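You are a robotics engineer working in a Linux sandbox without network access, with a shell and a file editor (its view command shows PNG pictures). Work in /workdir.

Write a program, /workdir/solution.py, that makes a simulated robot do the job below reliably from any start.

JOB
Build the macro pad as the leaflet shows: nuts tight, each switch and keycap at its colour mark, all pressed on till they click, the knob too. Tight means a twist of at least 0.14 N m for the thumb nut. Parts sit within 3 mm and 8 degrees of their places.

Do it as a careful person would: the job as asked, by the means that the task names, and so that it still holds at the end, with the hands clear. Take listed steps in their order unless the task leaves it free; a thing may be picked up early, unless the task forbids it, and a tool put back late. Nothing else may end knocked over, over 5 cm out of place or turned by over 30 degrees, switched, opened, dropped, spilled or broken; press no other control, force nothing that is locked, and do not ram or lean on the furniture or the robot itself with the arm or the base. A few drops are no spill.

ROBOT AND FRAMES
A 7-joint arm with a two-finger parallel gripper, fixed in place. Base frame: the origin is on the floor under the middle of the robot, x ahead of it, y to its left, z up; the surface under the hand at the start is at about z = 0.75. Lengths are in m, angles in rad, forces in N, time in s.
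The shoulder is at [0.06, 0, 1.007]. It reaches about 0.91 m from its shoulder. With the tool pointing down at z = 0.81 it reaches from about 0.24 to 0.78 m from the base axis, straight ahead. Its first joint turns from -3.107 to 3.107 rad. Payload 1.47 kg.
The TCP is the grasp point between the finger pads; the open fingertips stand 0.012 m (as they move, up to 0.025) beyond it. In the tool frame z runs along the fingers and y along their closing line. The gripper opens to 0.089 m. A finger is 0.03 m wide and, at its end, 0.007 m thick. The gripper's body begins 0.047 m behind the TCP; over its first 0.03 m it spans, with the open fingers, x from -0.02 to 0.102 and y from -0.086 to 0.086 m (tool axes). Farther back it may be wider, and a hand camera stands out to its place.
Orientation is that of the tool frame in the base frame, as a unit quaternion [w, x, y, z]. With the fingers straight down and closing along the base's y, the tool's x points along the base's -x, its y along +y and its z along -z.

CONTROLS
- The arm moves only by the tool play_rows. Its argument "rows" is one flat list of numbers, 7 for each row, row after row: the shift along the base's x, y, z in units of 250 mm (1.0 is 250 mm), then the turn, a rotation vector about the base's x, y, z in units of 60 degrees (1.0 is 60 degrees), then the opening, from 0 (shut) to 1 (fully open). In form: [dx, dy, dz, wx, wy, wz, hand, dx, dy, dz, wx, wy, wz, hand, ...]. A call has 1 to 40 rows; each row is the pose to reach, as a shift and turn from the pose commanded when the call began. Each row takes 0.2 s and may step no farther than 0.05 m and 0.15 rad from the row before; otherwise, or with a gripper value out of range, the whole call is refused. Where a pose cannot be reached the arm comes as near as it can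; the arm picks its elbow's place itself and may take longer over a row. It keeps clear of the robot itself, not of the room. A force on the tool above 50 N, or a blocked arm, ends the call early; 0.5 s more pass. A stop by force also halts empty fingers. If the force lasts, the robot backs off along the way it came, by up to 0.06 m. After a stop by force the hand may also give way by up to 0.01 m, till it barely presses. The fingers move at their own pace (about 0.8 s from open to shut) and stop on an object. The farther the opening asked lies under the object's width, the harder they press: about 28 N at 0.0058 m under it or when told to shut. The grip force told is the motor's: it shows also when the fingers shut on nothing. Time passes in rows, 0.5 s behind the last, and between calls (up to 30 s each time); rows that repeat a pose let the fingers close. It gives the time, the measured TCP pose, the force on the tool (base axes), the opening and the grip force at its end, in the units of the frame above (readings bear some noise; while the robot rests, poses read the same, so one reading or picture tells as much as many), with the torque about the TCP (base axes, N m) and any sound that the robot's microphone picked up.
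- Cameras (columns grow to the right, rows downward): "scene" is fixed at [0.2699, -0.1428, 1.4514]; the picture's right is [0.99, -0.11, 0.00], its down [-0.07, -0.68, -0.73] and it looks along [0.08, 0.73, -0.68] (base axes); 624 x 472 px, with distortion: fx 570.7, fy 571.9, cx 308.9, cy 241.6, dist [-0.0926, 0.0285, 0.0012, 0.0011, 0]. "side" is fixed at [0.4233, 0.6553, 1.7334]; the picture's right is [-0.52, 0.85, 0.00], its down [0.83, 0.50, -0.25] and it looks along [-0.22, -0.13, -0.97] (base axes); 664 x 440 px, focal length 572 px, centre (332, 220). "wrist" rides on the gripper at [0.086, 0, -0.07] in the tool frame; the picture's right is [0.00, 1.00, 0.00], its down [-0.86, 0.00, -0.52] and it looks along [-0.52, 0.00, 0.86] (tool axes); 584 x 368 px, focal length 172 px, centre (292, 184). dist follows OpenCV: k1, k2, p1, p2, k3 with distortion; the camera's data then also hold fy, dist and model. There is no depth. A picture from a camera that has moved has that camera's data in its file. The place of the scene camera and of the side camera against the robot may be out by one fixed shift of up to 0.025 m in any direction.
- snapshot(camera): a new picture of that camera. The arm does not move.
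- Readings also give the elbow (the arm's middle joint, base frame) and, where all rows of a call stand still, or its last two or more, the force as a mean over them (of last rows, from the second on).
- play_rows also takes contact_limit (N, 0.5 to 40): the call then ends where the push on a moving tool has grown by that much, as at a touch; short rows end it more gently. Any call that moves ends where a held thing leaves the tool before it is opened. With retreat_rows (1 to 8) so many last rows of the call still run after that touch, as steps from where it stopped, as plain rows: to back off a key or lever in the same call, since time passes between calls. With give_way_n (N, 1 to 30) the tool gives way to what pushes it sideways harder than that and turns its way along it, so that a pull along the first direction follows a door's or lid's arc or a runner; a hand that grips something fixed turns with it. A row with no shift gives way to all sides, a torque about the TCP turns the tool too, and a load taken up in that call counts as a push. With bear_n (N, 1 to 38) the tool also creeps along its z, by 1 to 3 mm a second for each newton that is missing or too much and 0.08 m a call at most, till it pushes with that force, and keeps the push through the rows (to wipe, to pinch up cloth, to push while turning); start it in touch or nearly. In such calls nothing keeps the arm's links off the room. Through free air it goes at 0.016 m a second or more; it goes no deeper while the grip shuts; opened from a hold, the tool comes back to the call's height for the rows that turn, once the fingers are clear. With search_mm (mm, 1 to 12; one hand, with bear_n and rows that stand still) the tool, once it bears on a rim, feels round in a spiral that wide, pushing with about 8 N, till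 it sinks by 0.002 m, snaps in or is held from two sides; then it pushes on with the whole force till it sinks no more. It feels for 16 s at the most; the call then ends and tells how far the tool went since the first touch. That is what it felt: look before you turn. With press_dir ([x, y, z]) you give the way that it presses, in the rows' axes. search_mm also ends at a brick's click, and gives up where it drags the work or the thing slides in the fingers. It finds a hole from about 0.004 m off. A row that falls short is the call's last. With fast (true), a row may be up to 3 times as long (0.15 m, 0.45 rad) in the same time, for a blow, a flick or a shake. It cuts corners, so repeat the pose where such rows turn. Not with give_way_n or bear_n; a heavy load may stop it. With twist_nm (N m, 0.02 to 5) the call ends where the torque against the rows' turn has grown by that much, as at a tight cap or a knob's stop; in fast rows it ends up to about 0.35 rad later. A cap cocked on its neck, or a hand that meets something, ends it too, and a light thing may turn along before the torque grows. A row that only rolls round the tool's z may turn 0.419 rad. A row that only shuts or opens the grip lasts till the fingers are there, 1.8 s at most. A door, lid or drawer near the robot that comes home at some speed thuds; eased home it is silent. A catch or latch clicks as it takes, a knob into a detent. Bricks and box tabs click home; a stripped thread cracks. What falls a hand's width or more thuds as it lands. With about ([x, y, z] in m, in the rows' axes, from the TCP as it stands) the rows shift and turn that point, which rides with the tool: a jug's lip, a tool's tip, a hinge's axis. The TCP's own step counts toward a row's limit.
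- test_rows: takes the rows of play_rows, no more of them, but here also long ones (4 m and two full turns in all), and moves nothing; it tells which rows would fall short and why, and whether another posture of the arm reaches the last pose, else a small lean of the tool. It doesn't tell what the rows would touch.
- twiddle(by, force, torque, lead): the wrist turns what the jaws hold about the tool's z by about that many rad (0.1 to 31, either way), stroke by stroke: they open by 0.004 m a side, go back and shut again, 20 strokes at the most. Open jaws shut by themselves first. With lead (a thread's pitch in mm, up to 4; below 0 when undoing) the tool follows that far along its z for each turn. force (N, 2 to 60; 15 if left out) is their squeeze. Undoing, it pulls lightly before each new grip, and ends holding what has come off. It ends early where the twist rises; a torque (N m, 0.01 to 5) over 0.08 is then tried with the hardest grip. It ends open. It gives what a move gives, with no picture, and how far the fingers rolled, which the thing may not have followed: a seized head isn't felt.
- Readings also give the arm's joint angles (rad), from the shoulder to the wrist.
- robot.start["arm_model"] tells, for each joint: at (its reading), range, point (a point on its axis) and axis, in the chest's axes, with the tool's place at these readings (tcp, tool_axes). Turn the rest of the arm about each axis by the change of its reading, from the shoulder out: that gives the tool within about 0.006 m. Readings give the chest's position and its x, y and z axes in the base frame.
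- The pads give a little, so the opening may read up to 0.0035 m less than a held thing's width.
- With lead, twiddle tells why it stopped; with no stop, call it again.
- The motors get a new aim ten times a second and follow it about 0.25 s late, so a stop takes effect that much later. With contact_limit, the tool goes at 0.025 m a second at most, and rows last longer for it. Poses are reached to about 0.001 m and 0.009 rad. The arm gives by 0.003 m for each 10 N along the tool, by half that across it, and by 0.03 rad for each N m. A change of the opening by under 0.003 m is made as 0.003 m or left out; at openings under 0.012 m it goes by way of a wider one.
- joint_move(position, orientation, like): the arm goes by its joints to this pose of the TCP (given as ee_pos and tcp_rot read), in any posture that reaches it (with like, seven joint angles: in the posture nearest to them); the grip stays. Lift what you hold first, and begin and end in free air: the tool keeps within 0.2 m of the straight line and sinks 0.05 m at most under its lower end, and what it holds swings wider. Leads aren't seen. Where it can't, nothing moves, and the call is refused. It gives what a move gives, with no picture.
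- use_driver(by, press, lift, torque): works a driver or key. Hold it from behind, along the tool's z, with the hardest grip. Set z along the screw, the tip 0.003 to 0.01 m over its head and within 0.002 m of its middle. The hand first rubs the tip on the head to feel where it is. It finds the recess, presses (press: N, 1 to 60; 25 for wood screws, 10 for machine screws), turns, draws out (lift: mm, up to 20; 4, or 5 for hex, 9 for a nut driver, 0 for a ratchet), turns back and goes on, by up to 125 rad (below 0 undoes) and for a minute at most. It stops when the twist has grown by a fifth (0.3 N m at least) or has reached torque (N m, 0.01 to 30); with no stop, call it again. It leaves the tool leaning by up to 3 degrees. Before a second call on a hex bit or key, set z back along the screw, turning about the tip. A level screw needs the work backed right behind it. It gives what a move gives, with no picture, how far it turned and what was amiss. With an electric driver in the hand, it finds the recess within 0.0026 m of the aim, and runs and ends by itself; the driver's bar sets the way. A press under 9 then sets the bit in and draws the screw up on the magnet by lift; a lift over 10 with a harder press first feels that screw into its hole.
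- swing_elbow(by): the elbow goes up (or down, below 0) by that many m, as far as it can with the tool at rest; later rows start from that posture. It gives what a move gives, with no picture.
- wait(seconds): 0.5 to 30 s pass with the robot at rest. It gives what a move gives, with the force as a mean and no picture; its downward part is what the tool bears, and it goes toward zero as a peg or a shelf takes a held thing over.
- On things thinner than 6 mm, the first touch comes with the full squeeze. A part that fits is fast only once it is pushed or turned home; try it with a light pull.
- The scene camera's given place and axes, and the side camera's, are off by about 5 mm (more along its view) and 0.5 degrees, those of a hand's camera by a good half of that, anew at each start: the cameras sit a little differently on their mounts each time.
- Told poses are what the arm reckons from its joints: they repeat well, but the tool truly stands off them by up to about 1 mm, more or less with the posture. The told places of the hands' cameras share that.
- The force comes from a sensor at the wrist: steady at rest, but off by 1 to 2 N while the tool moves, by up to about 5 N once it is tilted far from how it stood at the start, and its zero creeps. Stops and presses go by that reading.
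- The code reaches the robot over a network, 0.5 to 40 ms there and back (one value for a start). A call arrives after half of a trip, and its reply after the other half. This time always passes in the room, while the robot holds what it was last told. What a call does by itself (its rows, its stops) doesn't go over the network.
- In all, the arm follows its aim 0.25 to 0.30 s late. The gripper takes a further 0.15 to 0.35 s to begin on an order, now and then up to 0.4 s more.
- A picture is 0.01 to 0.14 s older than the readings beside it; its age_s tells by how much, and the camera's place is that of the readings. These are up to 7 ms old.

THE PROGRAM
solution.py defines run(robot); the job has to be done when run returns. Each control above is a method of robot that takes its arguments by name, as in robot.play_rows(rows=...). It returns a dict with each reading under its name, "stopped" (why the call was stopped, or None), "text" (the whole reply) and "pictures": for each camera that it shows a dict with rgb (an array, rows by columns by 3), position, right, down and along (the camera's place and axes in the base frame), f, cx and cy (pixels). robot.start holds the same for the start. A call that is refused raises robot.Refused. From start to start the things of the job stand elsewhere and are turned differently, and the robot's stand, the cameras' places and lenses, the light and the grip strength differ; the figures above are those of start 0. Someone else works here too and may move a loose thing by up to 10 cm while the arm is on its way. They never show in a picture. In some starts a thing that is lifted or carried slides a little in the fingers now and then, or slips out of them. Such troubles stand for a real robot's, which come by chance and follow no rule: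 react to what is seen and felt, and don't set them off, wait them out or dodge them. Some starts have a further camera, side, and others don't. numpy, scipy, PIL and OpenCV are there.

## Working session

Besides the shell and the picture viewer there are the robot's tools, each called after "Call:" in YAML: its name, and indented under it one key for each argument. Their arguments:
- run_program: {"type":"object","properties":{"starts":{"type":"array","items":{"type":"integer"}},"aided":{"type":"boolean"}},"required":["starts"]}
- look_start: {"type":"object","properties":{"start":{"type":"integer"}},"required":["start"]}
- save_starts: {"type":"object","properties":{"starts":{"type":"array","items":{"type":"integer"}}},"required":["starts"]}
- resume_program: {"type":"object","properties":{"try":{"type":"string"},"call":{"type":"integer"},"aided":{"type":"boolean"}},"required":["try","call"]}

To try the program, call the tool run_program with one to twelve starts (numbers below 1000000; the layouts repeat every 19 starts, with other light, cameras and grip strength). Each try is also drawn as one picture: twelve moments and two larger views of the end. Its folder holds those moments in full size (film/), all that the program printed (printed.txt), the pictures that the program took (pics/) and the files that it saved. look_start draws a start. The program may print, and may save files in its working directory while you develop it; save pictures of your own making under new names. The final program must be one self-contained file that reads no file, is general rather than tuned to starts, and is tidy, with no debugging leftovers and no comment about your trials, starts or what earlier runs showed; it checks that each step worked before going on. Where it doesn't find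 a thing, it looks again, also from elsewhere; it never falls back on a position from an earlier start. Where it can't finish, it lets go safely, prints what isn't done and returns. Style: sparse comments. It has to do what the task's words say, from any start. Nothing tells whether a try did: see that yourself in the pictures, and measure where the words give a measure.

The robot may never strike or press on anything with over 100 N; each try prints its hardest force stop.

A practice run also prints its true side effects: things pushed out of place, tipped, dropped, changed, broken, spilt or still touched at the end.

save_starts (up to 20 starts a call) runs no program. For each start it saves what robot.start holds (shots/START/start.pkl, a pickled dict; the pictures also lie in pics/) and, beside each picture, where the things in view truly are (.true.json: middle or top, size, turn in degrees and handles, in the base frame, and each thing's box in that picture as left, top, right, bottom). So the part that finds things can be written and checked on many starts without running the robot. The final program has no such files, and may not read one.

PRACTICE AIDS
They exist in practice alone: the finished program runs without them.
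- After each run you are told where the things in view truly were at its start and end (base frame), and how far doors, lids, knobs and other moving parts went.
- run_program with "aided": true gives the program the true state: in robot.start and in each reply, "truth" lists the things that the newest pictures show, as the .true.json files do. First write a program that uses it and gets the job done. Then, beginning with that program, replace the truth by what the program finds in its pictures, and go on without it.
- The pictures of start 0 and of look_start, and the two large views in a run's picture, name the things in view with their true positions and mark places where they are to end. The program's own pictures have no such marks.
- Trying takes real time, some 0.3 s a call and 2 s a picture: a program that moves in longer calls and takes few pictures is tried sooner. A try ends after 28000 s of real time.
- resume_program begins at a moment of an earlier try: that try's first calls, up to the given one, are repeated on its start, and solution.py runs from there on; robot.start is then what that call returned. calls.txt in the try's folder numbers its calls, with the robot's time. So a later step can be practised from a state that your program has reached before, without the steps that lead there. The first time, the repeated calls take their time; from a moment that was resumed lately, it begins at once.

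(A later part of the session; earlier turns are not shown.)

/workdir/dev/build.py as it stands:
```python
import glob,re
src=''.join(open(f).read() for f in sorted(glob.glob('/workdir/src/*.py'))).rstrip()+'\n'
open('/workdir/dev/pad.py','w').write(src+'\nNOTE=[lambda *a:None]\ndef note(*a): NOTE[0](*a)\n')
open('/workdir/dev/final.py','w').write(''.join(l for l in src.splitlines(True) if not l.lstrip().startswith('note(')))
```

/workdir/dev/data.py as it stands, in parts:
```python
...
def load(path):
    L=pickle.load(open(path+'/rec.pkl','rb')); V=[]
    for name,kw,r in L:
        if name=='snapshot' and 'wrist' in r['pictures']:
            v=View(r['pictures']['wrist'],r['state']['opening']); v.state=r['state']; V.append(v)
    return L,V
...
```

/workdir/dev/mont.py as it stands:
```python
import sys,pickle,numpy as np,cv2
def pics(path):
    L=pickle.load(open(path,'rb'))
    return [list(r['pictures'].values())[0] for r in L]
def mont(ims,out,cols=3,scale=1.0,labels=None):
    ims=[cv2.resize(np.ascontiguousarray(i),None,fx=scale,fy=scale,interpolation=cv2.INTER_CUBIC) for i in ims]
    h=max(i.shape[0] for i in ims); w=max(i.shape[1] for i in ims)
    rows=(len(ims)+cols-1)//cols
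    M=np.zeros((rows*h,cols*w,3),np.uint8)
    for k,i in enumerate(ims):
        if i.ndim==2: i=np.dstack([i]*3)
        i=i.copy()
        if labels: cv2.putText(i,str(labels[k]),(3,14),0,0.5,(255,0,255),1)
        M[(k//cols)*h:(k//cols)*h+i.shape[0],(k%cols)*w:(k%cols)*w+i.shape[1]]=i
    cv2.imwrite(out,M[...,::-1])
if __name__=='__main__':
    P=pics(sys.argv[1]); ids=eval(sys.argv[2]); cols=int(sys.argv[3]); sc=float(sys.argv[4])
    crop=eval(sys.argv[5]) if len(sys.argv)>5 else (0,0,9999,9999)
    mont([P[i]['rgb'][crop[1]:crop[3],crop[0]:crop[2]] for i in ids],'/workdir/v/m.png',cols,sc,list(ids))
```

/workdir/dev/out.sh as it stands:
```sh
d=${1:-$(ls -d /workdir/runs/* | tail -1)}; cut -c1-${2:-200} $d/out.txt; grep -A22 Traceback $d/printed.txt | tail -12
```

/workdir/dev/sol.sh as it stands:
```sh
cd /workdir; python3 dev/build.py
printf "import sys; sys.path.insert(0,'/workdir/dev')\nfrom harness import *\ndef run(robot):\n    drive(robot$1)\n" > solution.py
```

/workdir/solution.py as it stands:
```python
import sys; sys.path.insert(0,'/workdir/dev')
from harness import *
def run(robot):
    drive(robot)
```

```bash
cd /workdir && cat src/b_view.py src/c_fit.py src/d_calib.py; bash dev/sol.sh
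```

```text
# ---------------------------------------------------------------- pictures

CAMERA_IN_TOOL = Pose([[0, -0.8556, -0.5176], [1, 0, 0], [0, -0.5176, 0.8556]], (0.0863, 0, -0.0691))
FINGER_HALF, FINGER_THICK = 15.5 * MM, 7.3 * MM


def tip_depth(opening):
    """How far the fingertips stand beyond the TCP; they swing on an arc."""
    return float(np.sqrt(0.053 ** 2 - (opening / 2 - 0.0095) ** 2) - 0.0277)


def box_corners(xs, ys, zs):
    return np.array([(x, y, z) for x in xs for y in ys for z in zs], float)


def lookup(image, uv):
    flat = np.ascontiguousarray(uv, np.float32).reshape(-1, 2)
    n = len(flat)
    grid = np.zeros((-(-n // 512) * 512, 2), np.float32)
    grid[:n] = flat
    out = cv2.remap(image, grid.reshape(-1, 512, 2), None, cv2.INTER_LINEAR)
    return out.reshape(len(grid), -1)[:n].reshape(uv.shape[:-1] + image.shape[2:])


class View:
    """A picture with its camera. `free` marks the pixels that the gripper doesn't hide."""

    def __init__(self, picture, opening=None):
        self.raw = np.asarray(picture["rgb"], np.float32)
        u, _, vt = np.linalg.svd(np.array([picture["right"], picture["down"], picture["along"]], float).T)
        self.told = self.camera = Pose(u @ vt, picture["position"])
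        self.tool = self.told @ CAMERA_IN_TOOL.inverse()
        self.f = np.array([picture["f"], picture.get("fy", picture["f"])])
        self.centre = np.array([picture["cx"], picture["cy"]]) - 0.5
        self.k = np.asarray(picture.get("dist", [0, 0]), float)[:2]
        self.opening = opening
        self.rgb = self.raw
        self.free = np.ones(self.raw.shape[:2], np.float32)
        self.free[:2] = self.free[-2:] = self.free[:, :2] = self.free[:, -2:] = 0
        self.cache = {}

    def project(self, points):
        d = self.camera.local(points)
        xy = d[..., :2] / np.maximum(d[..., 2:], 1e-3)
        if self.k.any():
            r2 = np.minimum((xy ** 2).sum(-1, keepdims=True), 1.5)
            xy = xy * (1 + self.k[0] * r2 + self.k[1] * r2 ** 2)
        return np.where(d[..., 2:] > 0.01, xy * self.f + self.centre, -999.0)

    def rays(self, uv):
        xy = (np.asarray(uv) - self.centre) / self.f
        return unit(np.concatenate([xy, np.ones_like(xy[..., :1])], -1) @ self.camera.R.T)

    def on_plane(self, uv, z):
        d = self.rays(uv)
        return self.camera.p + d * ((z - self.camera.p[2]) / d[..., 2:])

    def hide(self, points, margin=2):
        uv = self.project(points)
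        hull = cv2.convexHull(np.round(uv[uv[:, 0] != -999]).astype(np.int32))
        if hull is not None:
            cv2.fillConvexPoly(self.free, hull, 0)
            if margin:
                cv2.polylines(self.free, [hull], True, 0, 2 * margin + 1)

    def hide_gripper(self, margin=3):
        half, tip = self.opening / 2, tip_depth(self.opening)
        self.free[318:] = 0
        for s in (-1, 1):
            pad = box_corners((-0.015, 0.015), (s * half, s * (half + 0.007)), (tip - 0.04, tip))
            heel = box_corners((-0.013, 0.013), (s * half, s * (half + 0.013)), (tip - 0.055, tip - 0.017))
            link = np.r_[box_corners((-0.017, 0.017), (s * (half + 0.002), s * (half + 0.02)), (tip - 0.037,)),
                         box_corners((-0.017, 0.017), (s * 0.012, s * (half * 0.7 + 0.052)), (-0.047,))]
            for solid in (pad, heel, link):
                self.hide(self.tool.at(solid), margin)

    def from_above(self, points):
        uv = self.project(points)
        return lookup(self.rgb, uv), lookup(self.free, uv) > 0.99


def plane_grid(frame, xs, ys, step):
    gx, gy = np.meshgrid(np.arange(xs[0], xs[1], step), np.arange(ys[0], ys[1], step))
    return frame.at(np.dstack([gx, gy, np.zeros_like(gx)]))


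def ramp(value, low, high):
    return np.clip((value - low) / (high - low), 0, 1)


def hue_sat(rgb):
    hsv = cv2.cvtColor(np.ascontiguousarray(rgb, np.float32), cv2.COLOR_RGB2HSV)
    return hsv[..., 0], hsv[..., 1], hsv[..., 2]


def bar_kernel(size, length, width, yaw, step, centre=(0, 0)):
    axis = (np.arange(size) - size // 2) * step
    gx, gy = np.meshgrid(axis, axis)
    a, b = gx * np.cos(yaw) + gy * np.sin(yaw), gy * np.cos(yaw) - gx * np.sin(yaw)
    inside = ramp(length / 2 - abs(a - centre[0]), -step / 2, step / 2) * ramp(width / 2 - abs(b - centre[1]), -step / 2, step / 2)
    return inside.astype(np.float32)


def correlate(image, kernel):
    return cv2.filter2D(np.asarray(image, np.float32), -1, kernel, borderType=cv2.BORDER_CONSTANT)


MAT_SIZE = (0.659, 0.259, 0.006)


def find_mat(views, z):
    """The grey mat on the wooden desk, roughly. Its frame has y pointing away from the robot."""
    step = 0.008
    grid = plane_grid(Pose.flat(0, 0, z, 0), (-1.1, 1.1), (-1.1, 1.1), step)
    grey, wood = np.zeros((2,) + grid.shape[:2], np.float32)
    for view in views:
        rgb, seen = view.from_above(grid)
        hue, sat, value = hue_sat(rgb)
        light = value / np.median(view.rgb.max(2))
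        wood += seen * ramp(sat, 0.35, 0.5) * (abs(hue - 26) < 14) * ramp(light, 0.4, 0.8)
        grey += seen * ramp(sat, 0.27, 0.15) * ramp(light, 0.35, 0.55) * ramp(value, 215, 185)
    reach = np.linalg.norm(grid[..., :2], axis=2)
    best = (-np.inf, None)
    for yaw in np.radians(np.arange(0, 180, 2.5)):
        inner = bar_kernel(111, *MAT_SIZE[:2], yaw, step)
        ring = bar_kernel(111, MAT_SIZE[0] + 0.12, MAT_SIZE[1] + 0.04, yaw, step) - inner
        score = correlate(grey - wood, inner / inner.sum()) + 0.6 * correlate(wood - grey, ring / ring.sum())
        score[(reach < 0.25) | (reach > 0.8)] = -np.inf
        spot = np.unravel_index(score.argmax(), score.shape)
        if score[spot] > best[0]:
            away = np.cross(UP, level(yaw)) @ grid[spot] > 0
            best = (score[spot], Pose.flat(*grid[spot], yaw if away else yaw - np.pi))
    return best[1], float(best[0])


# ---------------------------------------------------------------- fitting edge models to pictures

class Shape:
    """Points along a solid's edges, with the edge direction and the two faces that meet there.
    Outline points weigh 1, creases `crease`; `rim` marks the outline of the coloured body."""

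    FIELDS = ("points", "along", "face_a", "face_b", "length", "crease", "rim")

    def __init__(self, rows):
        self.rows = rows
        for name, column in zip(self.FIELDS, zip(*rows)):
            setattr(self, name, np.array(column, np.float32))
        self.depth_a = (self.points * self.face_a).sum(1)
        self.depth_b = (self.points * self.face_b).sum(1)

    def __add__(self, other):
        return Shape(self.rows + other.rows)

    def lowered(self, by):
        return Shape([(row[0] - by * UP, *row[1:]) for row in self.rows])

    def seen(self, view, R, p):
        """For a batch of poses: pixel, image normal and weight of each point, and whether it is outline."""
        R, p = np.asarray(R, np.float32), np.asarray(p, np.float32)
        offset = p - view.camera.p.astype(np.float32)
        eye = -np.einsum("hji,hj->hi", R, offset)
        a, b = eye @ self.face_a.T > self.depth_a, eye @ self.face_b.T > self.depth_b
        camera = view.camera.R.astype(np.float32)
        into = (camera.T @ R).transpose(1, 0, 2)
        X = into @ self.points.T + (offset @ camera).T[..., None]
        T = into @ self.along.T
        depth = np.maximum(X[2], 0.01)
        x, y = X[0] / depth, X[1] / depth
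        tx, ty = T[0] - x * T[2], T[1] - y * T[2]
        size = np.sqrt(tx * tx + ty * ty) + 1e-6
        uv = np.stack([x, y], -1) * np.float32(view.f[0]) + view.centre.astype(np.float32)
        outline = a ^ b
        weight = (outline + (a & b) * self.crease) * self.length * np.minimum(size, 1) * (X[2] > 0.02)
        return uv, np.stack([ty / size, -tx / size], -1), weight, outline


def edge_rows(start, end, face_a, face_b, spacing, crease, rim):
    length = np.linalg.norm(end - start)
    n = max(1, round(length / spacing))
    return [(start + (end - start) * (i + 0.5) / n, (end - start) / length, face_a, face_b, length / n / MM, crease, rim) for i in range(n)]


def rect(x, y, z, at=(0, 0)):
    return (np.array([(-x, -y, 2 * z), (x, -y, 2 * z), (x, y, 2 * z), (-x, y, 2 * z)]) / 2 + (*at, 0)) * MM


def circle(diameter, z, at=(0, 0), sides=20):
    return np.array([level(2 * np.pi * i / sides) * diameter / 2 + (*at, z) for i in range(sides)]) * MM


def cross(length, width, z):
    arm = np.array([(length, -width, 2 * z), (length, width, 2 * z), (width, width, 2 * z)]) / 2 * MM
    return np.concatenate([arm @ turn(UP * np.pi / 2 * i).T for i in range(4)])


def loft(rings, spacing, crease=0.0, rim=0.0, hole=False, foot=True):
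    """A solid (or a hole) through level rings, from the bottom up."""
    spacing, k, rows = spacing * MM, len(rings[0]), []
    walls = [unit(np.cross(np.roll(low, -1, 0) - low, high - low)) * (-1 if hole else 1) for low, high in zip(rings, rings[1:])]
    faces = [np.tile(-UP, (k, 1))] + walls + [np.tile(UP, (k, 1))]
    for j, ring in enumerate(rings):
        for i in range(k):
            if j or foot:
                rows += edge_rows(ring[i], ring[(i + 1) % k], faces[j][i], faces[j + 1][i], spacing, crease, rim)
            if j and not hole and rings[j][0, 2] - rings[j - 1][0, 2] > 2.5 * MM:
                rows += edge_rows(rings[j - 1][i], ring[i], faces[j][i - 1], faces[j][i], spacing, crease * (k == 4) / 2, rim)
    return Shape(rows)


def decal(ring, spacing, face=UP):
    return Shape([row for a, b in zip(ring, np.roll(ring, -1, 0)) for row in edge_rows(a, b, face, 0 * face, spacing * MM, 0, 0)])


CHANNELS = np.array([(0.33, 0.34, 0.33), (0.6, -0.6, 0), (0.35, 0.35, -0.7)], np.float32)
FAINT = 0.02


def gradients(view, blur):
    if ("gradients", blur) not in view.cache:
        image = cv2.GaussianBlur(view.rgb @ CHANNELS.T, (0, 0), blur)
        light = cv2.GaussianBlur(image[..., 0], (0, 0), 5)[..., None] + 30
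        gx, gy = (cv2.Sobel(image, -1, *order, ksize=1, scale=0.5) for order in ((1, 0), (0, 1)))
        view.cache["gradients", blur] = gx, gy, light
    return view.cache["gradients", blur]


def edge_field(view, blur):
    """Edge direction (as a double angle), its length rising to 1 with the contrast."""
    if ("field", blur) not in view.cache:
        gx, gy, light = gradients(view, max(0.7, blur * 0.6))
        tensor = np.dstack([(gx * gx).sum(2), (gy * gy).sum(2), (gx * gy).sum(2)]) / light ** 2
        xx, yy, xy = cv2.GaussianBlur(tensor, (0, 0), blur * 0.7).transpose(2, 0, 1)
        power = xx + yy
        peak = cv2.dilate(power, np.ones((2 * int(blur + 1) + 1,) * 2))
        view.cache["field", blur] = np.dstack([xx - yy, 2 * xy]) / (np.sqrt(power * peak) + (FAINT / blur) ** 2)[..., None]
    return view.cache["field", blur]


def agreement(shape, views, R, p, blur=1.0, colour=None):
    """How well each pose of a batch explains the pictures: about 0 for chance, near 1 for a fit."""
    total, weights, wanted = np.zeros((3, len(p)))
    tint, rims = np.zeros((2, len(p)))
    for view in views:
        uv, normal, weight, outline = shape.seen(view, R, p)
        wanted += weight.sum(1)
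        weight = weight * lookup(view.free, uv)
        field = lookup(edge_field(view, blur), uv)
        nx, ny = normal[..., 0], normal[..., 1]
        total += (weight * (field[..., 0] * (nx * nx - ny * ny) + field[..., 1] * 2 * nx * ny)).sum(1)
        weights += weight.sum(1)
        if colour:
            outward = uv - view.project(p)[:, None].astype(np.float32)
            step = normal * (np.sign((outward * normal).sum(-1)) * (1.2 + 0.6 * blur))[..., None]
            share, rim = colour_share(view, colour), weight * outline * shape.rim
            tint += (rim * (lookup(share, uv - step) - lookup(share, uv + step))).sum(1)
            rims += rim.sum(1)
    cover = np.minimum(1, weights / np.maximum(0.3 * wanted, 1e-6))
    edges = total / np.maximum(weights, 1e-6)
    return cover * ((edges + tint / np.maximum(rims, 1e-6)) / 2 if colour else edges)


def score(shape, views, pose, colour=None):
    return float(agreement(shape, views, pose.R[None], pose.p[None], colour=colour)[0])


def evolve(shape, views, R, p, spread, colour=None, allowed=None, axes=np.eye(3), rounds=8, keep=24, brood=10):
    """Random search from the given poses. `spread` is the first step along and about `axes`."""
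    rng = np.random.default_rng(0)
    for i in range(rounds + 1):
        blur = 2.0 if i < rounds / 2 else 1.0
        scores = np.concatenate([agreement(shape, views, R[j:j + 500], p[j:j + 500], blur, colour) for j in range(0, len(p), 500)])
        if allowed:
            scores = scores - allowed(R, p)
        best = np.argsort(-scores)[:keep if i < rounds - 2 else keep // 3]
        if i == rounds:
            return [Pose(R[j], p[j]) for j in best]
        R, p = np.repeat(R[best], brood, 0), np.repeat(p[best], brood, 0)
        steps = rng.normal(size=(len(p), 6)) * spread * 0.8 ** i * rng.uniform(0.2, 1, (len(p), 1))
        steps[::brood] = 0
        R, p = turn(steps[:, 3:] @ axes.T) @ R, p + steps[:, :3] @ axes.T


def edge_offsets(shape, view, pose, reach):
    """For each visible model point: where it is, its image normal, how far off the picture's edge lies, and a weight."""
    uv, normal, weight, _ = (a[0] for a in shape.seen(view, pose.R[None], pose.p[None]))
    use = (weight > 0) & (lookup(view.free, uv + 2 * normal) > 0.99) & (lookup(view.free, uv - 2 * normal) > 0.99)
    if use.sum() < 3:
        return np.zeros((0, 3)), np.zeros((0, 2)), np.zeros(0), np.zeros(0)
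    uv, normal, weight = uv[use], normal[use], weight[use]
    offsets = np.arange(-reach - 0.5, reach + 0.6, 0.5, dtype=np.float32)
    gx, gy, light = gradients(view, 0.6)
    slope = 0
    for aside in (-1, 0, 1):
        at = (uv + aside * normal[:, ::-1] * (1, -1))[:, None] + offsets[:, None] * normal[:, None]
        at = at.astype(np.float32)
        slope = slope + sum(cv2.remap(g, at, None, cv2.INTER_CUBIC) * normal[:, i, None, None] for i, g in enumerate((gx, gy))) / 3
    strength = np.linalg.norm(slope, axis=2) / lookup(light, uv)
    mid = strength[:, 1:-1]
    peaks = mid * (mid >= strength[:, :-2]) * (mid >= strength[:, 2:]) * np.exp(-0.5 * (offsets[1:-1] / reach) ** 2)
    i, k = np.arange(len(uv)), peaks.argmax(1) + 1
    left, top, right = strength[i, k - 1], strength[i, k], strength[i, k + 1]
    offset = offsets[k] + 0.25 * (left - right) / np.minimum(left - 2 * top + right, -1e-6)
    weight = weight * (peaks.max(1) > 0) * top ** 2 / (top ** 2 + (1.5 * FAINT) ** 2)
    return pose.at(shape.points[use]), normal, np.clip(offset, -reach - 1, reach + 1), weight


def refine(shape, views, pose, freedom, axes=np.eye(3), reaches=(3, 2, 2, 1.5, 1.5)):
    """Least-squares fit to the edges. `freedom` is the prior spread along and about `axes`."""
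    freedom, moved = np.asarray(freedom, float), np.zeros(6)
    for reach in reaches:
        rows, targets, weights = [], [], []
        for view in views:
            X, normal, offset, weight = edge_offsets(shape, view, pose, reach)
            flows = [np.broadcast_to(a, X.shape) for a in axes.T] + [np.cross(a, X - pose.p) for a in axes.T]
            here = view.project(X)
            rows.append(np.array([((view.project(X + 1e-5 * f) - here) * normal).sum(1) / 1e-5 for f in flows]).T * freedom)
            targets.append(offset)
            weights.append(weight)
        J, y, w = np.concatenate(rows), np.concatenate(targets), np.concatenate(weights)
        step = np.zeros(6)
        for width in (reach, reach / 2, reach / 3):
            robust = w / (1 + ((y - J @ step) / width) ** 2) ** 2
            step = np.linalg.solve((J.T * robust) @ J + np.eye(6), (J.T * robust) @ y - moved)
        moved += step
        step = step * freedom
        pose = Pose(turn(axes @ step[3:]) @ pose.R, pose.p + axes @ step[:3])
    return pose


FREE = np.array([0.01, 0.01, 0.01, 0.3, 0.3, 0.3])
FLAT = FREE * (1, 1, 0, 0, 0, 1)

COLOURS = ("red", "orange", "yellow", "green", "blue", "purple")
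# hue, its tolerance, and the saturation at which a pixel begins to count and counts fully
TINTS = {"red": (3, 11, 0.2, 0.45), "orange": (24, 7, 0.48, 0.66), "yellow": (47, 9, 0.25, 0.5), "green": (127, 22, 0.12, 0.3),
         "blue": (220, 20, 0.17, 0.38), "purple": (273, 22, 0.15, 0.33), "brass": (40, 8, 0.4, 0.62), "board": (143, 18, 0.12, 0.3)}


def colour_share(view, colour):
    if colour not in view.cache:
        if "hsv" not in view.cache:
            view.cache["hsv"] = hue_sat(cv2.GaussianBlur(view.rgb, (0, 0), 0.6))
        hue, sat, value = view.cache["hsv"]
        centre, width, low, high = TINTS[colour]
        share = ramp(abs(wrap(hue - centre, 360)), width * 1.2, width * 0.5) * ramp(sat, low, high) * ramp(value, 15, 30)
        view.cache[colour] = share.astype(np.float32)
    return view.cache[colour]


# ---------------------------------------------------------------- the hand camera's true mount

def finger_shape(opening):
    half, tip, rows = opening / 2, tip_depth(opening), []
    lines = (((15.8, 3, -2), (15.8, 6, -2)), ((15.8, 7, -4), (15.8, 7, -16)), ((11, 0.2, -1), (-11, 0.2, -1)), ((-14.3, 0.2, -6), (-14.4, 0.2, -30)))
    for s in (-1, 1):
        for line in lines:
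            ends = [np.array([x * MM, s * (half + y * MM), tip + z * MM]) for x, y, z in line]
            rows += edge_rows(*ends, EX, 0 * EX, 0.7 * MM, 0, 0)
    return Shape(rows)


def tracks(views, frame):
    """Pairs of pixels that show the same spot of the desk in two pictures."""
    step, pairs = 0.001, []
    xs, ys = (-0.5, 0.5), (-0.2, 0.3)
    grid = plane_grid(frame, xs, ys, step)
    flats = []
    for view in views:
        rgb, seen = view.from_above(grid)
        seen &= np.linalg.norm(grid[..., :2] - view.camera.p[:2], axis=2) < 0.27
        grey = np.log(rgb.mean(2) + 20)
        detail = np.clip(128 + 250 * (grey - cv2.GaussianBlur(grey, (0, 0), 4)), 0, 255).astype(np.uint8)
        flats.append((detail, cv2.erode(seen.astype(np.uint8), np.ones((21, 21)))))
    for i, (a, a_seen) in enumerate(flats):
        for j, (b, b_seen) in enumerate(flats[:i]):
            corners = cv2.goodFeaturesToTrack(a, 150, 0.03, 7, mask=a_seen & b_seen, blockSize=7)
            if corners is None:
                continue
            there, ok, error = cv2.calcOpticalFlowPyrLK(a, b, corners, None, winSize=(15, 15), maxLevel=2)
            back = cv2.calcOpticalFlowPyrLK(b, a, there, None, winSize=(15, 15), maxLevel=2)[0]
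            good = (ok[:, 0] > 0) & (error[:, 0] < 14) & (np.linalg.norm(back - corners, axis=2)[:, 0] < 0.3)
            good &= np.linalg.norm(there - corners, axis=2)[:, 0] < 14
            spots = [frame.at(np.c_[uv[good, 0] * step + (xs[0], ys[0]), np.zeros(good.sum())]) for uv in (corners, there)]
            pairs.append((i, j, views[i].project(spots[0]), views[j].project(spots[1])))
    return pairs


def calibrate(views, finger_views, frame):
    """The camera's true pose in its told frame: the turn from desk texture, the shift mostly from the fingers."""
    pairs = tracks(views, frame)
    mount = Pose(np.eye(3), np.zeros(3))
    for reach in (0, 10, 6, 3, 2, 1.5):
        marks = []
        for view in finger_views if reach else ():
            view.camera = view.told @ mount
            X, normal, offset, weight = edge_offsets(finger_shape(view.opening), view, view.tool, reach)
            marks.append((view, X, normal, (view.project(X) * normal).sum(1) + offset, np.sqrt(weight)))

        def misfit(x):
            trial = Pose(turn(x[3:]), x[:3])
            for view in list(views) + list(finger_views):
                view.camera = view.told @ trial
            out = [x / (0.02, 0.02, 0.02, 0.04, 0.04, 0.04) * (1 if reach else (50, 50, 50, 1, 1, 1))]
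            for i, j, a, b in pairs:
                a, b, base = views[i].rays(a), views[j].rays(b), views[j].camera.p - views[i].camera.p
                lever = np.sqrt((np.cross(base, a) ** 2).sum(1) + (np.cross(base, b) ** 2).sum(1))
                out.append(np.cross(a, b) @ base / lever * views[i].f[0])
            for view, X, normal, wanted, weight in marks:
                out.append(((view.project(X) * normal).sum(1) - wanted) * weight / 2)
            return np.concatenate(out)

        x = least_squares(misfit, np.r_[mount.p, rotvec(mount.R)], loss="cauchy", f_scale=max(0.25, reach / 5), x_scale=0.001).x
        mount = Pose(turn(x[3:]), x[:3])
    return mount
```

Call:
run_program:
  starts: [31]

```text
start 31: the program ran to its end; ended at 732 s after 419 calls; force stops 0; side effects: none; picture: runs/025_start31/film.png
truly, at the start (base frame, m): circuit board middle [0.269, 0.614, 0.773], turned -45.0 degrees; spacer frame middle [0.151, 0.52, 0.766], turned 142.0 degrees; switch plate middle [0.216, 0.569, 0.765], turned -45.0 degrees; thumb nut middle [0.583, 0.299, 0.761], turned 148.0 degrees; thumb nut middle [0.677, 0.298, 0.76], turned 150.0 degrees; red key switch middle [0.429, 0.32, 0.764], turned -132.0 degrees; orange key switch middle [0.336, 0.442, 0.764], turned -45.0 degrees; yellow key switch middle [0.513, 0.265, 0.764], turned -45.0 degrees; green key switch middle [0.373, 0.455, 0.764], turned 52.0 degrees; blue key switch middle [0.501, 0.298, 0.764], turned 65.0 degrees; purple key switch middle [0.372, 0.375, 0.764], turned 125.0 degrees; red keycap middle [0.322, 0.357, 0.761], turned -45.0 degrees; orange keycap middle [0.438, 0.241, 0.761], turned 100.0 degrees; yellow keycap middle [0.302, 0.302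, 0.761], turned 3.0 degrees; green keycap middle [0.481, 0.218, 0.761], turned -139.0 degrees; blue keycap middle [0.243, 0.396, 0.761], turned 168.0 degrees
truly, at the end (base frame, m): circuit board middle [0.496, 0.419, 0.779], turned -46.0 degrees; spacer frame middle [0.496, 0.421, 0.773], turned -46.0 degrees; switch plate middle [0.497, 0.42, 0.776], turned -46.0 degrees; thumb nut middle [0.572, 0.353, 0.782], turned 141.0 degrees; thumb nut middle [0.677, 0.298, 0.76], turned 149.0 degrees; red key switch middle [0.429, 0.32, 0.764], turned -132.0 degrees; orange key switch middle [0.336, 0.442, 0.764], turned -45.0 degrees; yellow key switch middle [0.513, 0.265, 0.764], turned -45.0 degrees; green key switch middle [0.374, 0.455, 0.764], turned 52.0 degrees; blue key switch middle [0.502, 0.298, 0.764], turned 65.0 degrees; purple key switch middle [0.372, 0.375, 0.764], turned 125.0 degrees; red keycap middle [0.322, 0.357, 0.761], turned -45.0 degrees; orange keycap middle [0.438, 0.241, 0.761], turned 100.0 degrees; yellow keycap middle [0.302, 0.302, 0.761], turned 3.0 degrees; green keycap middle [0.481, 0.218, 0.761], turned -139.0 degrees; blue keycap middle [0.243, 0.396, 0.761], turned 168.0 degrees
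```

```bash
cd /workdir && bash dev/out.sh
```

```text
0/0 mat 1.80 [348 420 756]y-42.5t[0 0]
27/12 mat [357.3 428.1 755.9]y-45.0t[0 0] 0.78 [-1.8 -0.7 2]y-0.0t[-0.1 0.1]
27/12 circuit board 0.79 [269.8 614.4 763.5]y-44.7t[-0.5 0.6]
27/12 spacer 0.88 [151.1 519.7 764.2]y142.0t[-0.9 0.7]
27/12 switch plate 0.59 [216.4 568.9 764.1]y-45.0t[-0.1 0.3]
27/12 base 0.91 [460.2 445.2 755.9]y-45.0t[0 0]
27/12 missing []
31/14 base [459 446.2 755.2]y-44.9t[0 0] 0.81 0.29
36/16 base [460.8 444.8 756]y-45.0t[0 0] 0.76 0.30
-- circuit board call 36 39s
40/18 confirm circuit board 0.74 [269.5 614.6 763.4]y-44.7t[0.6 -0.7]
40/18 grasp True 0.0m 1.00 54.0m 64.0m [0 0 18.8]y-180.0t[0 -0]v
43/19 hover 0.67 [1 0.2 -0]y-0.1t[-0 -0]
45/19 gripped 54.0m 25.70 [0.3 0.3 0] -0.1m
50/20 in hand 0.77 [0.4 0.3 -0.3]y-0.0t[0.1 0.1]
54/20 try [0 0 0]mm [0 -0.3 -10.8]y0.1t[0.3 0.2] [-0.1 0 -0.3] False
61/22 confirm circuit board 0.63 [460.4 444.7 769]y-45.1t[0.7 -0.5]
61/22 BUILT circuit board
-- spacer call 61 54s
65/24 confirm spacer 0.90 [151.1 519.7 763.9]y142.1t[-0.6 0.6]
65/24 grasp True 0.0m 1.00 54.0m 64.0m [-0 0 18.8]y0.0t[0 0]v
68/25 hover 0.90 [0.3 -0 -0]y-0.0t[-0 -0]
70/25 gripped 54.0m 25.80 [0 0.1 0.1] -0.1m
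76/26 in hand 0.89 [0.5 -0.3 0.2]y0.1t[-1.1 0.1]
80/26 try [0 0 0]mm [0.4 0.2 -8.2]y0.2t[0.1 0.3] [0.5 0.6 -0.8] False
87/28 confirm spacer 0.57 [459.4 446.4 772]y-44.7t[-0.5 0.5]
87/28 BUILT spacer
-- switch plate call 87 70s
91/30 confirm switch plate 0.72 [216.2 568.8 763.8]y-44.9t[0.4 -0.2]
91/30 grasp True 0.0m 1.00 54.0m 64.0m [0 0 18.8]y-180.0t[0 -0]v
94/31 hover 0.73 [0.2 0.3 -0]y-0.0t[0 -0]
96/31 gripped 54.0m 25.60 [0.1 0.6 -0.1] 0.0m
101/32 in hand 0.73 [0.2 0.9 -0.2]y-0.1t[0.7 0.1]
105/32 try [0 0 0]mm [0.2 -0.2 -8.8]y0.0t[-0.1 0.1] [0.5 0.8 -0.9] False
112/34 confirm switch plate 0.66 [460.2 444.3 775.3]y-44.9t[0.6 -0.2]
112/34 BUILT switch plate
-- thumb nut call 112 85s
116/36 confirm thumb nut 0.87 [583.7 299.6 761.5]y0.0t[0 0]
116/36 grasp True 0.0m 0.61 21.3m 31.3m [0.3 0.5 22]y61.2t[-1.3 0.7]v
119/37 hover 0.85 [-0.1 -0.4 0]y0.0t[-0 -0]
121/37 gripped 21.9m 26.00 [0.3 0.4 0.1] 0.5m
126/38 in hand 0.63 [-0.6 -0 -0.3]y-0.2t[3.5 -5.7]
128/39 in hand 0.77 [0.1 0.1 -0.1]y-0.0t[-2.1 2]
128/39 set down [571 341.7 783.6]y33.8t[1.2 -1.8]v
-- thumb nut call 134 101s
138/41 confirm thumb nut 0.87 [571.9 342.2 761.4]y0.0t[0 0]
138/41 grasp True 33.5m 0.62 21.5m 31.5m [-0.3 0.2 22]y125.4t[-0.6 -0.7]v
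141/42 hover 0.82 [0.1 0.1 0]y-0.0t[-0 -0]
143/42 gripped 21.9m 25.80 [0.5 0.5 0.4] -0.2m
148/43 in hand 0.70 [-0.7 0 -0.2]y-0.2t[3.5 -4]
150/44 in hand 0.76 [-0.4 -0.1 -0.3]y0.0t[3.9 0.9]
150/44 set down [571.3 341.9 783.7]y33.8t[1.1 -1.7]v
-- thumb nut call 156 116s
160/46 confirm thumb nut 0.88 [572.3 342.3 761.7]y0.0t[0 0]
160/46 grasp True 0.15 0.60 21.5m 31.5m [-0.2 -0.8 22]y41.9t[2 -0.7]v
163/47 hover 0.86 [0.3 0.4 0]y0.0t[-0 -0]
165/47 gripped 21.3m 26.40 [0.5 0.4 0.6] -0.7m
170/48 in hand 0.69 [-1.2 -0 -0.3]y-0.1t[4.5 -2.1]
174/48 nut on 5.0m [-3.9 -4.4 5]mm [4.4 5 0.3] 
177/48 stroke 4.39 3.8m [2.3 5.3 1.5] 0.0m 21.3m False
184/48 stroke 8.79 -0.2m [-1.2 -4.5 -0.2] 0.0m 21.3m False
191/48 stroke 13.19 0.9m [-2.5 2.3 -4.2] 30.0m 21.9m False
198/48 stroke 17.58 1.3m [-1.9 -0.1 -1.5] -30.0m 21.6m False
205/48 stroke 21.98 1.6m [-1.1 -2.2 -0.2] 10.0m 21.6m False
212/48 stroke 26.37 1.7m [-2.8 -0.8 0.2] 10.0m 21.9m False
219/48 stroke 30.77 2.1m [-2.8 -0.9 0.6] 10.0m 21.3m False
226/48 stroke 35.17 1.6m [-2.9 -0.7 -0.3] 20.0m 21.6m False
233/48 stroke 38.68 2.6m [-0.1 0 -0.3] -0.12 21.9m True
234/48 snug 0.16
235/48 snug 0.12
236/48 snug 0.11
237/48 snug 0.10
238/48 snug 50.0m
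239/48 snug 0.12
240/48 snug 0.20
246/50 confirm thumb nut 0.84 [534 374.7 783.8]y0.0t[0 0]
-- thumb nut call 246 325s
250/52 confirm thumb nut 0.82 [533.9 374.7 783.8]y0.0t[0 0]
250/52 grasp True 82.4m 0.62 21.6m 31.6m [0.7 -0.5 22]y-17.9t[1.2 1.9]v
252/53 hover 0.68 [0.6 -0.7 -0]y-0.0t[0 0]
254/53 gripped 21.3m 26.00 [0 -0.1 -0.2] -0.0m
255/53 held fast [0.7 -0.2 -7.2]
-- thumb nut call 258 334s
262/55 confirm thumb nut 0.83 [533.4 373.9 783.6]y0.0t[0 0]
262/55 grasp True 73.6m 0.61 21.6m 31.6m [-0.8 -0.2 22]y-2.5t[0.4 -2]v
264/56 hover 0.66 [0.3 -0.1 0]y0.0t[-0 0]
266/56 gripped 21.9m 26.50 [0.1 0.2 0.2] 0.4m
267/56 held fast [0.1 0.8 -6.8]
-- thumb nut call 269 342s
273/58 confirm thumb nut 0.85 [533.2 373.3 783.4]y0.0t[0 0]
273/58 grasp True 0.28 0.58 21.6m 31.6m [-1.5 -0.5 22.4]y46.5t[1.1 -3.9]v
275/59 hover 0.63 [0.1 0.5 0]y-0.0t[-0 -0]
277/59 gripped 21.6m 26.00 [0.1 1.7 -0.2] 0.4m
278/59 held fast [-0.8 0.5 -4.1]
-- thumb nut call 281 352s
285/61 confirm thumb nut 0.83 [532.8 373.1 783.9]y0.0t[0 0]
285/61 grasp True 0.23 0.60 21.6m 31.6m [-1.2 -0.3 21.9]y42.8t[0.7 -3.2]v
287/62 hover 0.65 [0.5 0.1 0]y0.0t[-0 -0]
289/62 gripped 21.3m 25.80 [0.5 0.9 0.1] -0.5m
290/62 held fast [0.7 1.8 -4.3]
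-- thumb nut call 293 360s
297/64 confirm thumb nut 0.83 [532.4 372.7 783.7]y0.0t[0 0]
297/64 grasp True 0.20 0.60 21.7m 31.7m [-1.1 -0.1 22.1]y36.9t[0.3 -2.9]v
299/65 hover 0.61 [0.4 0.1 0]y0.0t[-0 -0]
301/65 gripped 21.6m 26.00 [0.6 0.4 -0.6] -0.4m
306/66 in hand 0.53 [1.2 0 2.3]y0.1t[0.9 -0]
310/66 nut on 3.6m [3.1 -7 3.6]mm [-5.1 2.7 -3.6] 
312/66 stroke 2.31 3.5m [0.8 0.8 -7.2] -0.12 21.3m True
313/66 snug 0.19
314/66 snug 0.23
320/68 confirm thumb nut 0.74 [541 370.4 785.6]y59.0t[9.5 12.1]
-- thumb nut call 320 435s
324/70 confirm thumb nut 0.77 [541 370.1 784.6]y59.5t[5.8 10]
324/70 grasp False 8.42 0.83 21.9m 31.9m [-0 3.9 18.6]y74.7t[-11.8 -0]v
326/71 hover 0.60 [-0.1 0.6 -0.1]y0.0t[0 -0]
327/71 touched [0.2 0 -0.6]mm 0.7m
329/71 gripped 21.6m 26.00 [-1.3 -0.7 0.6] 0.3m
332/72 in hand 0.58 [-1.9 -0 -1.2]y-0.6t[-2 13.8]
332/72 set down [576.3 345.3 784.2]y33.8t[-8 11.9]v
  #333 play_rows [0.5747, 0.3466, 0.8325] F [0.3, 0.6, -0.8] o 0.0 stopped in row 15: the held thing left the tool; the commanded pose is now the measured one
333/72 SLIPPED [570.2 342.7 763.2]y-33.2t[9.1 -8.4]
-- thumb nut call 333 451s
337/74 confirm thumb nut 0.27 [574.6 350.2 767.5]y-121.0t[-25.7 -24.9]
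337/74 search thumb nut [310.1 304.8 768]y119.9t[-20.1 44.3]
341/76 confirm thumb nut 0.32 [304.3 302.2 768.6]y60.2t[1.8 8.6]
341/76 search thumb nut [523.9 278.3 782.2]y-62.7t[39.8 -47.4]
345/78 confirm thumb nut 0.20 [520.1 268.9 779.4]y-130.1t[-49.2 -47.2]
367/88 search thumb nut [580.5 362.2 768.8]y66.7t[36.1 -5.2]
371/90 confirm thumb nut 0.22 [567.8 352.7 768.1]y-58.3t[-28.1 50.3]v
371/90 search thumb nut [302.2 301.6 761.5]y0.0t[0 0]
375/92 confirm thumb nut 0.33 [302.7 303.5 769.8]y0.0t[0 0]
396/102 search thumb nut None
418/112 search thumb nut None
STUCK the thumb nut isn't found
end 419 499s
```

View /workdir/runs/025_start31/film.png

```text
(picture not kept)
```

```bash
cd /workdir && cat dev/rec.py dev/last.py; sed -n 170,180p runs/025_start31/calls.txt | cut -c1-300; ls runs/025_start31
```

```text
import pickle,sys,time,numpy as np
class Rec:
    """dev wrapper: records every call"""
    def __init__(s,robot):
        s.r=robot; s.start=robot.start; s.Refused=robot.Refused; s.log=[('start',{},robot.start)]; s.n=0; s.pics=0; s.last=robot.start
    def __getattr__(s,name):
        if name.startswith('__'): raise AttributeError(name)
        def f(**kw):
            s.n+=1
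            r=getattr(s.r,name)(**kw)
            if name=='snapshot': r['state']={k:v for k,v in s.last.items() if k not in('pictures','truth')}; s.pics+=1
            elif 'ee_pos' in r: s.last=r
            s.log.append((name,{k:v for k,v in kw.items() if k!='rows'},r))
            if name!='snapshot' and 'ee_pos' in r:
                std=('time','ee_pos','tcp_rot','contact_force','torque','opening','gripper_force','joint','elbow','chest','mean force','truth','heard: snap','the tool went')
                extra=[l[:130] for l in r['text'].split('\n') if not l.startswith(std) and not any(w in l for w in('force on the tool changed','torque grew','it sank and'))]
                if extra: print(f"  #{s.n} {name}",r['ee_pos'],'F',r['contact_force'],'o',r['opening'],' | '.join(extra),flush=True)
            return r
        return f
    def save(s): pickle.dump(s.log,open('rec.pkl','wb'))
from data import *
d=sys.argv[1] if sys.argv[1]!='-' else sorted(glob.glob('/workdir/runs/*'))[-1]
L,V=load(d); ids=eval(sys.argv[2]) if sys.argv[2]!='-' else range(len(V)); x0,y0,x1,y1=eval(sys.argv[5]) if len(sys.argv)>5 else (0,0,584,368)
mont([np.clip(255*(V[i].raw[y0:y1,x0:x1]/255)**0.75,0,255).astype(np.uint8) for i in ids],'/workdir/v/m.png',int(sys.argv[3]),float(sys.argv[4]),[i%len(V) for i in ids])
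170 265.4 s snapshot
171 266.6 s play_rows
172 267.6 s play_rows
173 268.5 s play_rows
174 285.9 s play_rows
175 286.7 s play_rows
176 291.6 s play_rows
177 295.0 s play_rows
178 296.6 s play_rows
179 301.9 s play_rows
180 305.5 s play_rows
calls.txt
ck_112.pkl
ck_134.pkl
ck_156.pkl
ck_246.pkl
ck_258.pkl
ck_269.pkl
ck_281.pkl
ck_293.pkl
ck_320.pkl
ck_333.pkl
ck_36.pkl
ck_61.pkl
ck_87.pkl
film
film.png
out.txt
pics
printed.txt
rec.pkl
solution.py
```

```bash
cd /workdir/dev && cat data.py && python3 - <<'E'
from data import *
L,V=load('/workdir/runs/025_start31')
for i in list(range(171,192))+list(range(229,242))+list(range(307,315)):
    n,kw,r=L[i]
    if n=='snapshot': print(i,n); continue
    print(i,kw,r['ee_pos'],r['contact_force'],r['torque'],r['opening'],[l for l in r['text'].split('\n') if 'went' in l or 'sank' in l or 'stopped' in l])
E
python3 last.py - "[36,37,38,42,43,46,47,48,49]" 3 2.2 200,130,390,320
```

```text
import sys,pickle,json,glob,time; sys.path.insert(0,'/workdir/dev')
from pad import *
from mont import mont
np.set_printoptions(precision=3,suppress=True,linewidth=160)
STARTS=[0,1,2,3,4,5,8,9,10,12,13,15,18]
def truth(i): return json.load(open(f'/workdir/shots/{i%19}/pics/000_side.true.json'))['things']
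def load(path):
    L=pickle.load(open(path+'/rec.pkl','rb')); V=[]
    for name,kw,r in L:
        if name=='snapshot' and 'wrist' in r['pictures']:
            v=View(r['pictures']['wrist'],r['state']['opening']); v.state=r['state']; V.append(v)
    return L,V
def survey(i):
    L,V=load(glob.glob(f'/workdir/runs/00[67]_start{i}')[0])
    for v in V: v.hide_gripper()
    return L,V
CAL=pickle.load(open('/workdir/dev/cal.pkl','rb'))
def gain_of(V,mat):
    g=plane_grid(mat,(-0.05,0.3),(-0.1,0.04),0.004)
    px=np.concatenate([(lambda r,s:r[s])(*v.from_above(g)) for v in V]); return 100/np.median(px,0)
def ready(i):
    L,V=survey(i); mat=Pose(*CAL[i][:2]); m=Pose(*CAL[i][2:])
    for v in V: v.camera=v.told@m
    g=gain_of(V[:10],mat)
    for v in V:
        v.rgb=(v.raw*g).astype(np.float32); v.free[2:-2,2:-2]=1; v.hide_gripper()
    return mat,V,m,g
def closeups():
    mat,_,m,g=ready(12); V=[]
    for r in pickle.load(open('/workdir/runs/005_start12/log.pkl','rb')):
        v=View(r['pictures']['wrist'],0.0889); v.camera=v.told@m; v.rgb=(v.raw*g).astype(np.float32); v.hide_gripper(); V.append(v)
    return V
def crop(v,c,half=35,S=5,shapes=(),gamma=1.0):
    u=v.project(np.array(c)); x0,y0=(u-half).round().astype(int)
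    big=np.pad(v.rgb,((300,300),(300,300),(0,0)))
    if not(-300<x0<584+300-2*half and -300<y0<368+300-2*half): return np.zeros((2*half*S,2*half*S,3),np.uint8)
    im=cv2.resize(np.clip(255*(big[y0+300:y0+300+2*half,x0+300:x0+300+2*half]*1.2/255)**gamma,0,255).astype(np.uint8),None,fx=S,fy=S,interpolation=cv2.INTER_CUBIC)
    for sh,pose in shapes:
        uv,n,w,o=(a[0] for a in sh.seen(v,pose.R[None],pose.p[None]))
        for p,k in zip(uv[w>0],o[w>0]): cv2.circle(im,tuple(int(t) for t in ((p-[x0,y0]+0.5)*S).round()),1,(0,255,255) if k else (255,0,255),-1)
    return im
171 {} [0.536, 0.3789, 0.8157] [0.5, 0.1, -0.1] [-0.01, 0.08, 0.0] 0.0213 []
172 {} [0.5375, 0.3793, 0.8147] [0.4, 0.2, -0.2] [-0.02, 0.07, 0.0] 0.0213 []
173 {} [0.5361, 0.3795, 0.8159] [0.2, 0.4, 0.0] [-0.06, 0.03, 0.0] 0.0213 []
174 {'bear_n': 6, 'search_mm': 3, 'press_dir': [0, 0, -1]} [0.5327, 0.3747, 0.8106] [4.4, 5.0, 0.3] [0.0, -0.03, 0.0] 0.0213 ['the tool went since the first touch: [-0.0034, -0.0051, -0.0009]']
175 {} [0.5327, 0.3746, 0.8105] [4.0, 4.8, 1.7] [0.0, -0.03, 0.01] 0.0213 []
176 {'twist_nm': 0.19} [0.5335, 0.3745, 0.81] [0.1, 2.5, 2.8] [0.1, 0.09, 0.02] 0.0213 []
177 {'twist_nm': 0.19} [0.5329, 0.3741, 0.8094] [2.3, 5.3, 1.5] [0.1, 0.04, 0.01] 0.0213 []
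178 {} [0.5329, 0.3739, 0.8093] [-0.2, 0.0, 0.2] [0.0, -0.02, 0.0] 0.0257 []
179 {} [0.5321, 0.3731, 0.8065] [0.5, 0.0, -0.1] [0.0, 0.08, 0.0] 0.0257 []
180 {} [0.5309, 0.3726, 0.8061] [0.4, 0.7, -0.1] [0.0, 0.01, -0.01] 0.0257 []
181 {} [0.5305, 0.3745, 0.8065] [0.3, 3.9, 0.0] [0.04, 0.03, 0.0] 0.0213 []
182 {} [0.5305, 0.3745, 0.8065] [1.2, 4.0, -0.1] [0.06, 0.02, 0.02] 0.0213 []
183 {'twist_nm': 0.19} [0.534, 0.3734, 0.806] [2.1, 2.8, -0.2] [-0.02, 0.03, 0.01] 0.0213 []
184 {'twist_nm': 0.19} [0.5321, 0.3698, 0.8054] [-1.2, -4.5, -0.2] [0.01, -0.01, 0.02] 0.0213 []
185 {} [0.5321, 0.37, 0.8056] [0.5, 0.0, -0.1] [0.0, 0.07, 0.01] 0.0265 []
186 {} [0.5328, 0.3741, 0.8079] [0.3, 0.5, -0.1] [-0.06, 0.04, -0.01] 0.0265 []
187 {} [0.5313, 0.373, 0.8068] [0.0, 0.1, -0.3] [-0.01, 0.02, 0.0] 0.0265 []
188 {} [0.5316, 0.3726, 0.8072] [0.0, -1.4, 0.2] [-0.04, 0.05, 0.0] 0.0219 []
189 {} [0.5316, 0.3725, 0.8072] [1.3, 0.8, -2.0] [-0.03, -0.02, -0.01] 0.0219 []
190 {'twist_nm': 0.19} [0.5335, 0.3745, 0.8068] [-2.0, 1.8, -4.1] [-0.02, 0.03, -0.01] 0.0219 []
191 {'twist_nm': 0.19} [0.5328, 0.3734, 0.8065] [-2.5, 2.3, -4.2] [0.03, -0.03, 0.02] 0.0219 []
229 {} [0.5326, 0.3747, 0.809] [0.3, 0.3, -0.1] [-0.05, 0.05, 0.0] 0.0259 []
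230 {} [0.5327, 0.3742, 0.809] [-0.1, -0.9, 0.1] [-0.09, 0.05, 0.01] 0.0219 []
231 {} [0.5327, 0.3742, 0.809] [0.1, -1.3, 0.1] [-0.08, 0.06, 0.01] 0.0219 []
232 {'twist_nm': 0.19} [0.5343, 0.3748, 0.8083] [-2.8, -2.7, 0.6] [-0.06, 0.04, 0.02] 0.0219 []
233 {'twist_nm': 0.19} [0.5344, 0.3739, 0.8082] [-0.1, 0.0, -0.3] [-0.13, 0.1, -0.11] 0.0219 ['stopped in row 8: the torque grew by the amount asked; the commanded pose is now the measured one']
234 {} [0.5343, 0.3737, 0.8081] [0.3, 0.1, -0.1] [-0.11, 0.04, 0.17] 0.0219 []
235 {} [0.5348, 0.3734, 0.8081] [-0.1, -0.4, -0.5] [-0.12, 0.04, 0.13] 0.0219 []
236 {} [0.5348, 0.3732, 0.808] [-0.2, -0.4, 0.0] [0.0, 0.0, 0.12] 0.0219 []
237 {} [0.5348, 0.3731, 0.808] [-0.7, -2.5, 0.2] [-0.06, 0.03, 0.11] 0.0216 []
238 {} [0.5345, 0.3732, 0.8079] [-1.0, -2.4, 0.6] [-0.1, 0.05, 0.06] 0.0216 []
239 {} [0.5343, 0.3733, 0.8079] [-1.3, -2.2, 0.4] [-0.09, 0.06, 0.13] 0.0213 []
240 {} [0.5343, 0.3735, 0.8081] [-1.2, -2.2, -0.1] [-0.08, 0.01, 0.21] 0.0213 []
241 {} [0.5353, 0.3736, 0.8079] [0.2, 0.5, -0.1] [-0.07, 0.04, 0.0] 0.0257 []
307 {} [0.5399, 0.378, 0.8178] [-0.1, 1.2, -7.3] [-0.07, 0.16, 0.03] 0.0213 []
308 {} [0.5394, 0.3778, 0.8175] [1.4, 0.3, -6.9] [-0.07, 0.06, 0.02] 0.0213 []
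309 {} [0.5399, 0.3783, 0.8173] [2.5, -1.4, -7.0] [-0.13, -0.03, -0.02] 0.0213 []
310 {'bear_n': 6, 'search_mm': 3, 'press_dir': [0, 0, -1]} [0.5426, 0.3717, 0.8111] [-5.1, 2.7, -3.6] [-0.06, 0.2, 0.0] 0.0213 ['the tool went since the first touch: [0.0019, -0.0063, 0.0005]']
311 {} [0.5428, 0.3719, 0.8112] [-6.9, 1.2, -1.6] [-0.17, 0.25, 0.01] 0.0213 []
312 {'twist_nm': 0.19} [0.5429, 0.3713, 0.811] [0.8, 0.8, -7.2] [-0.03, 0.09, -0.11] 0.0213 ['stopped in row 20: the torque grew by the amount asked; the commanded pose is now the measured one']
313 {} [0.5416, 0.3701, 0.8118] [1.8, -1.3, -7.1] [-0.14, 0.03, 0.2] 0.0216 []
314 {} [0.5411, 0.3698, 0.8125] [1.5, -1.5, -7.0] [-0.15, 0.03, 0.24] 0.0216 []
```

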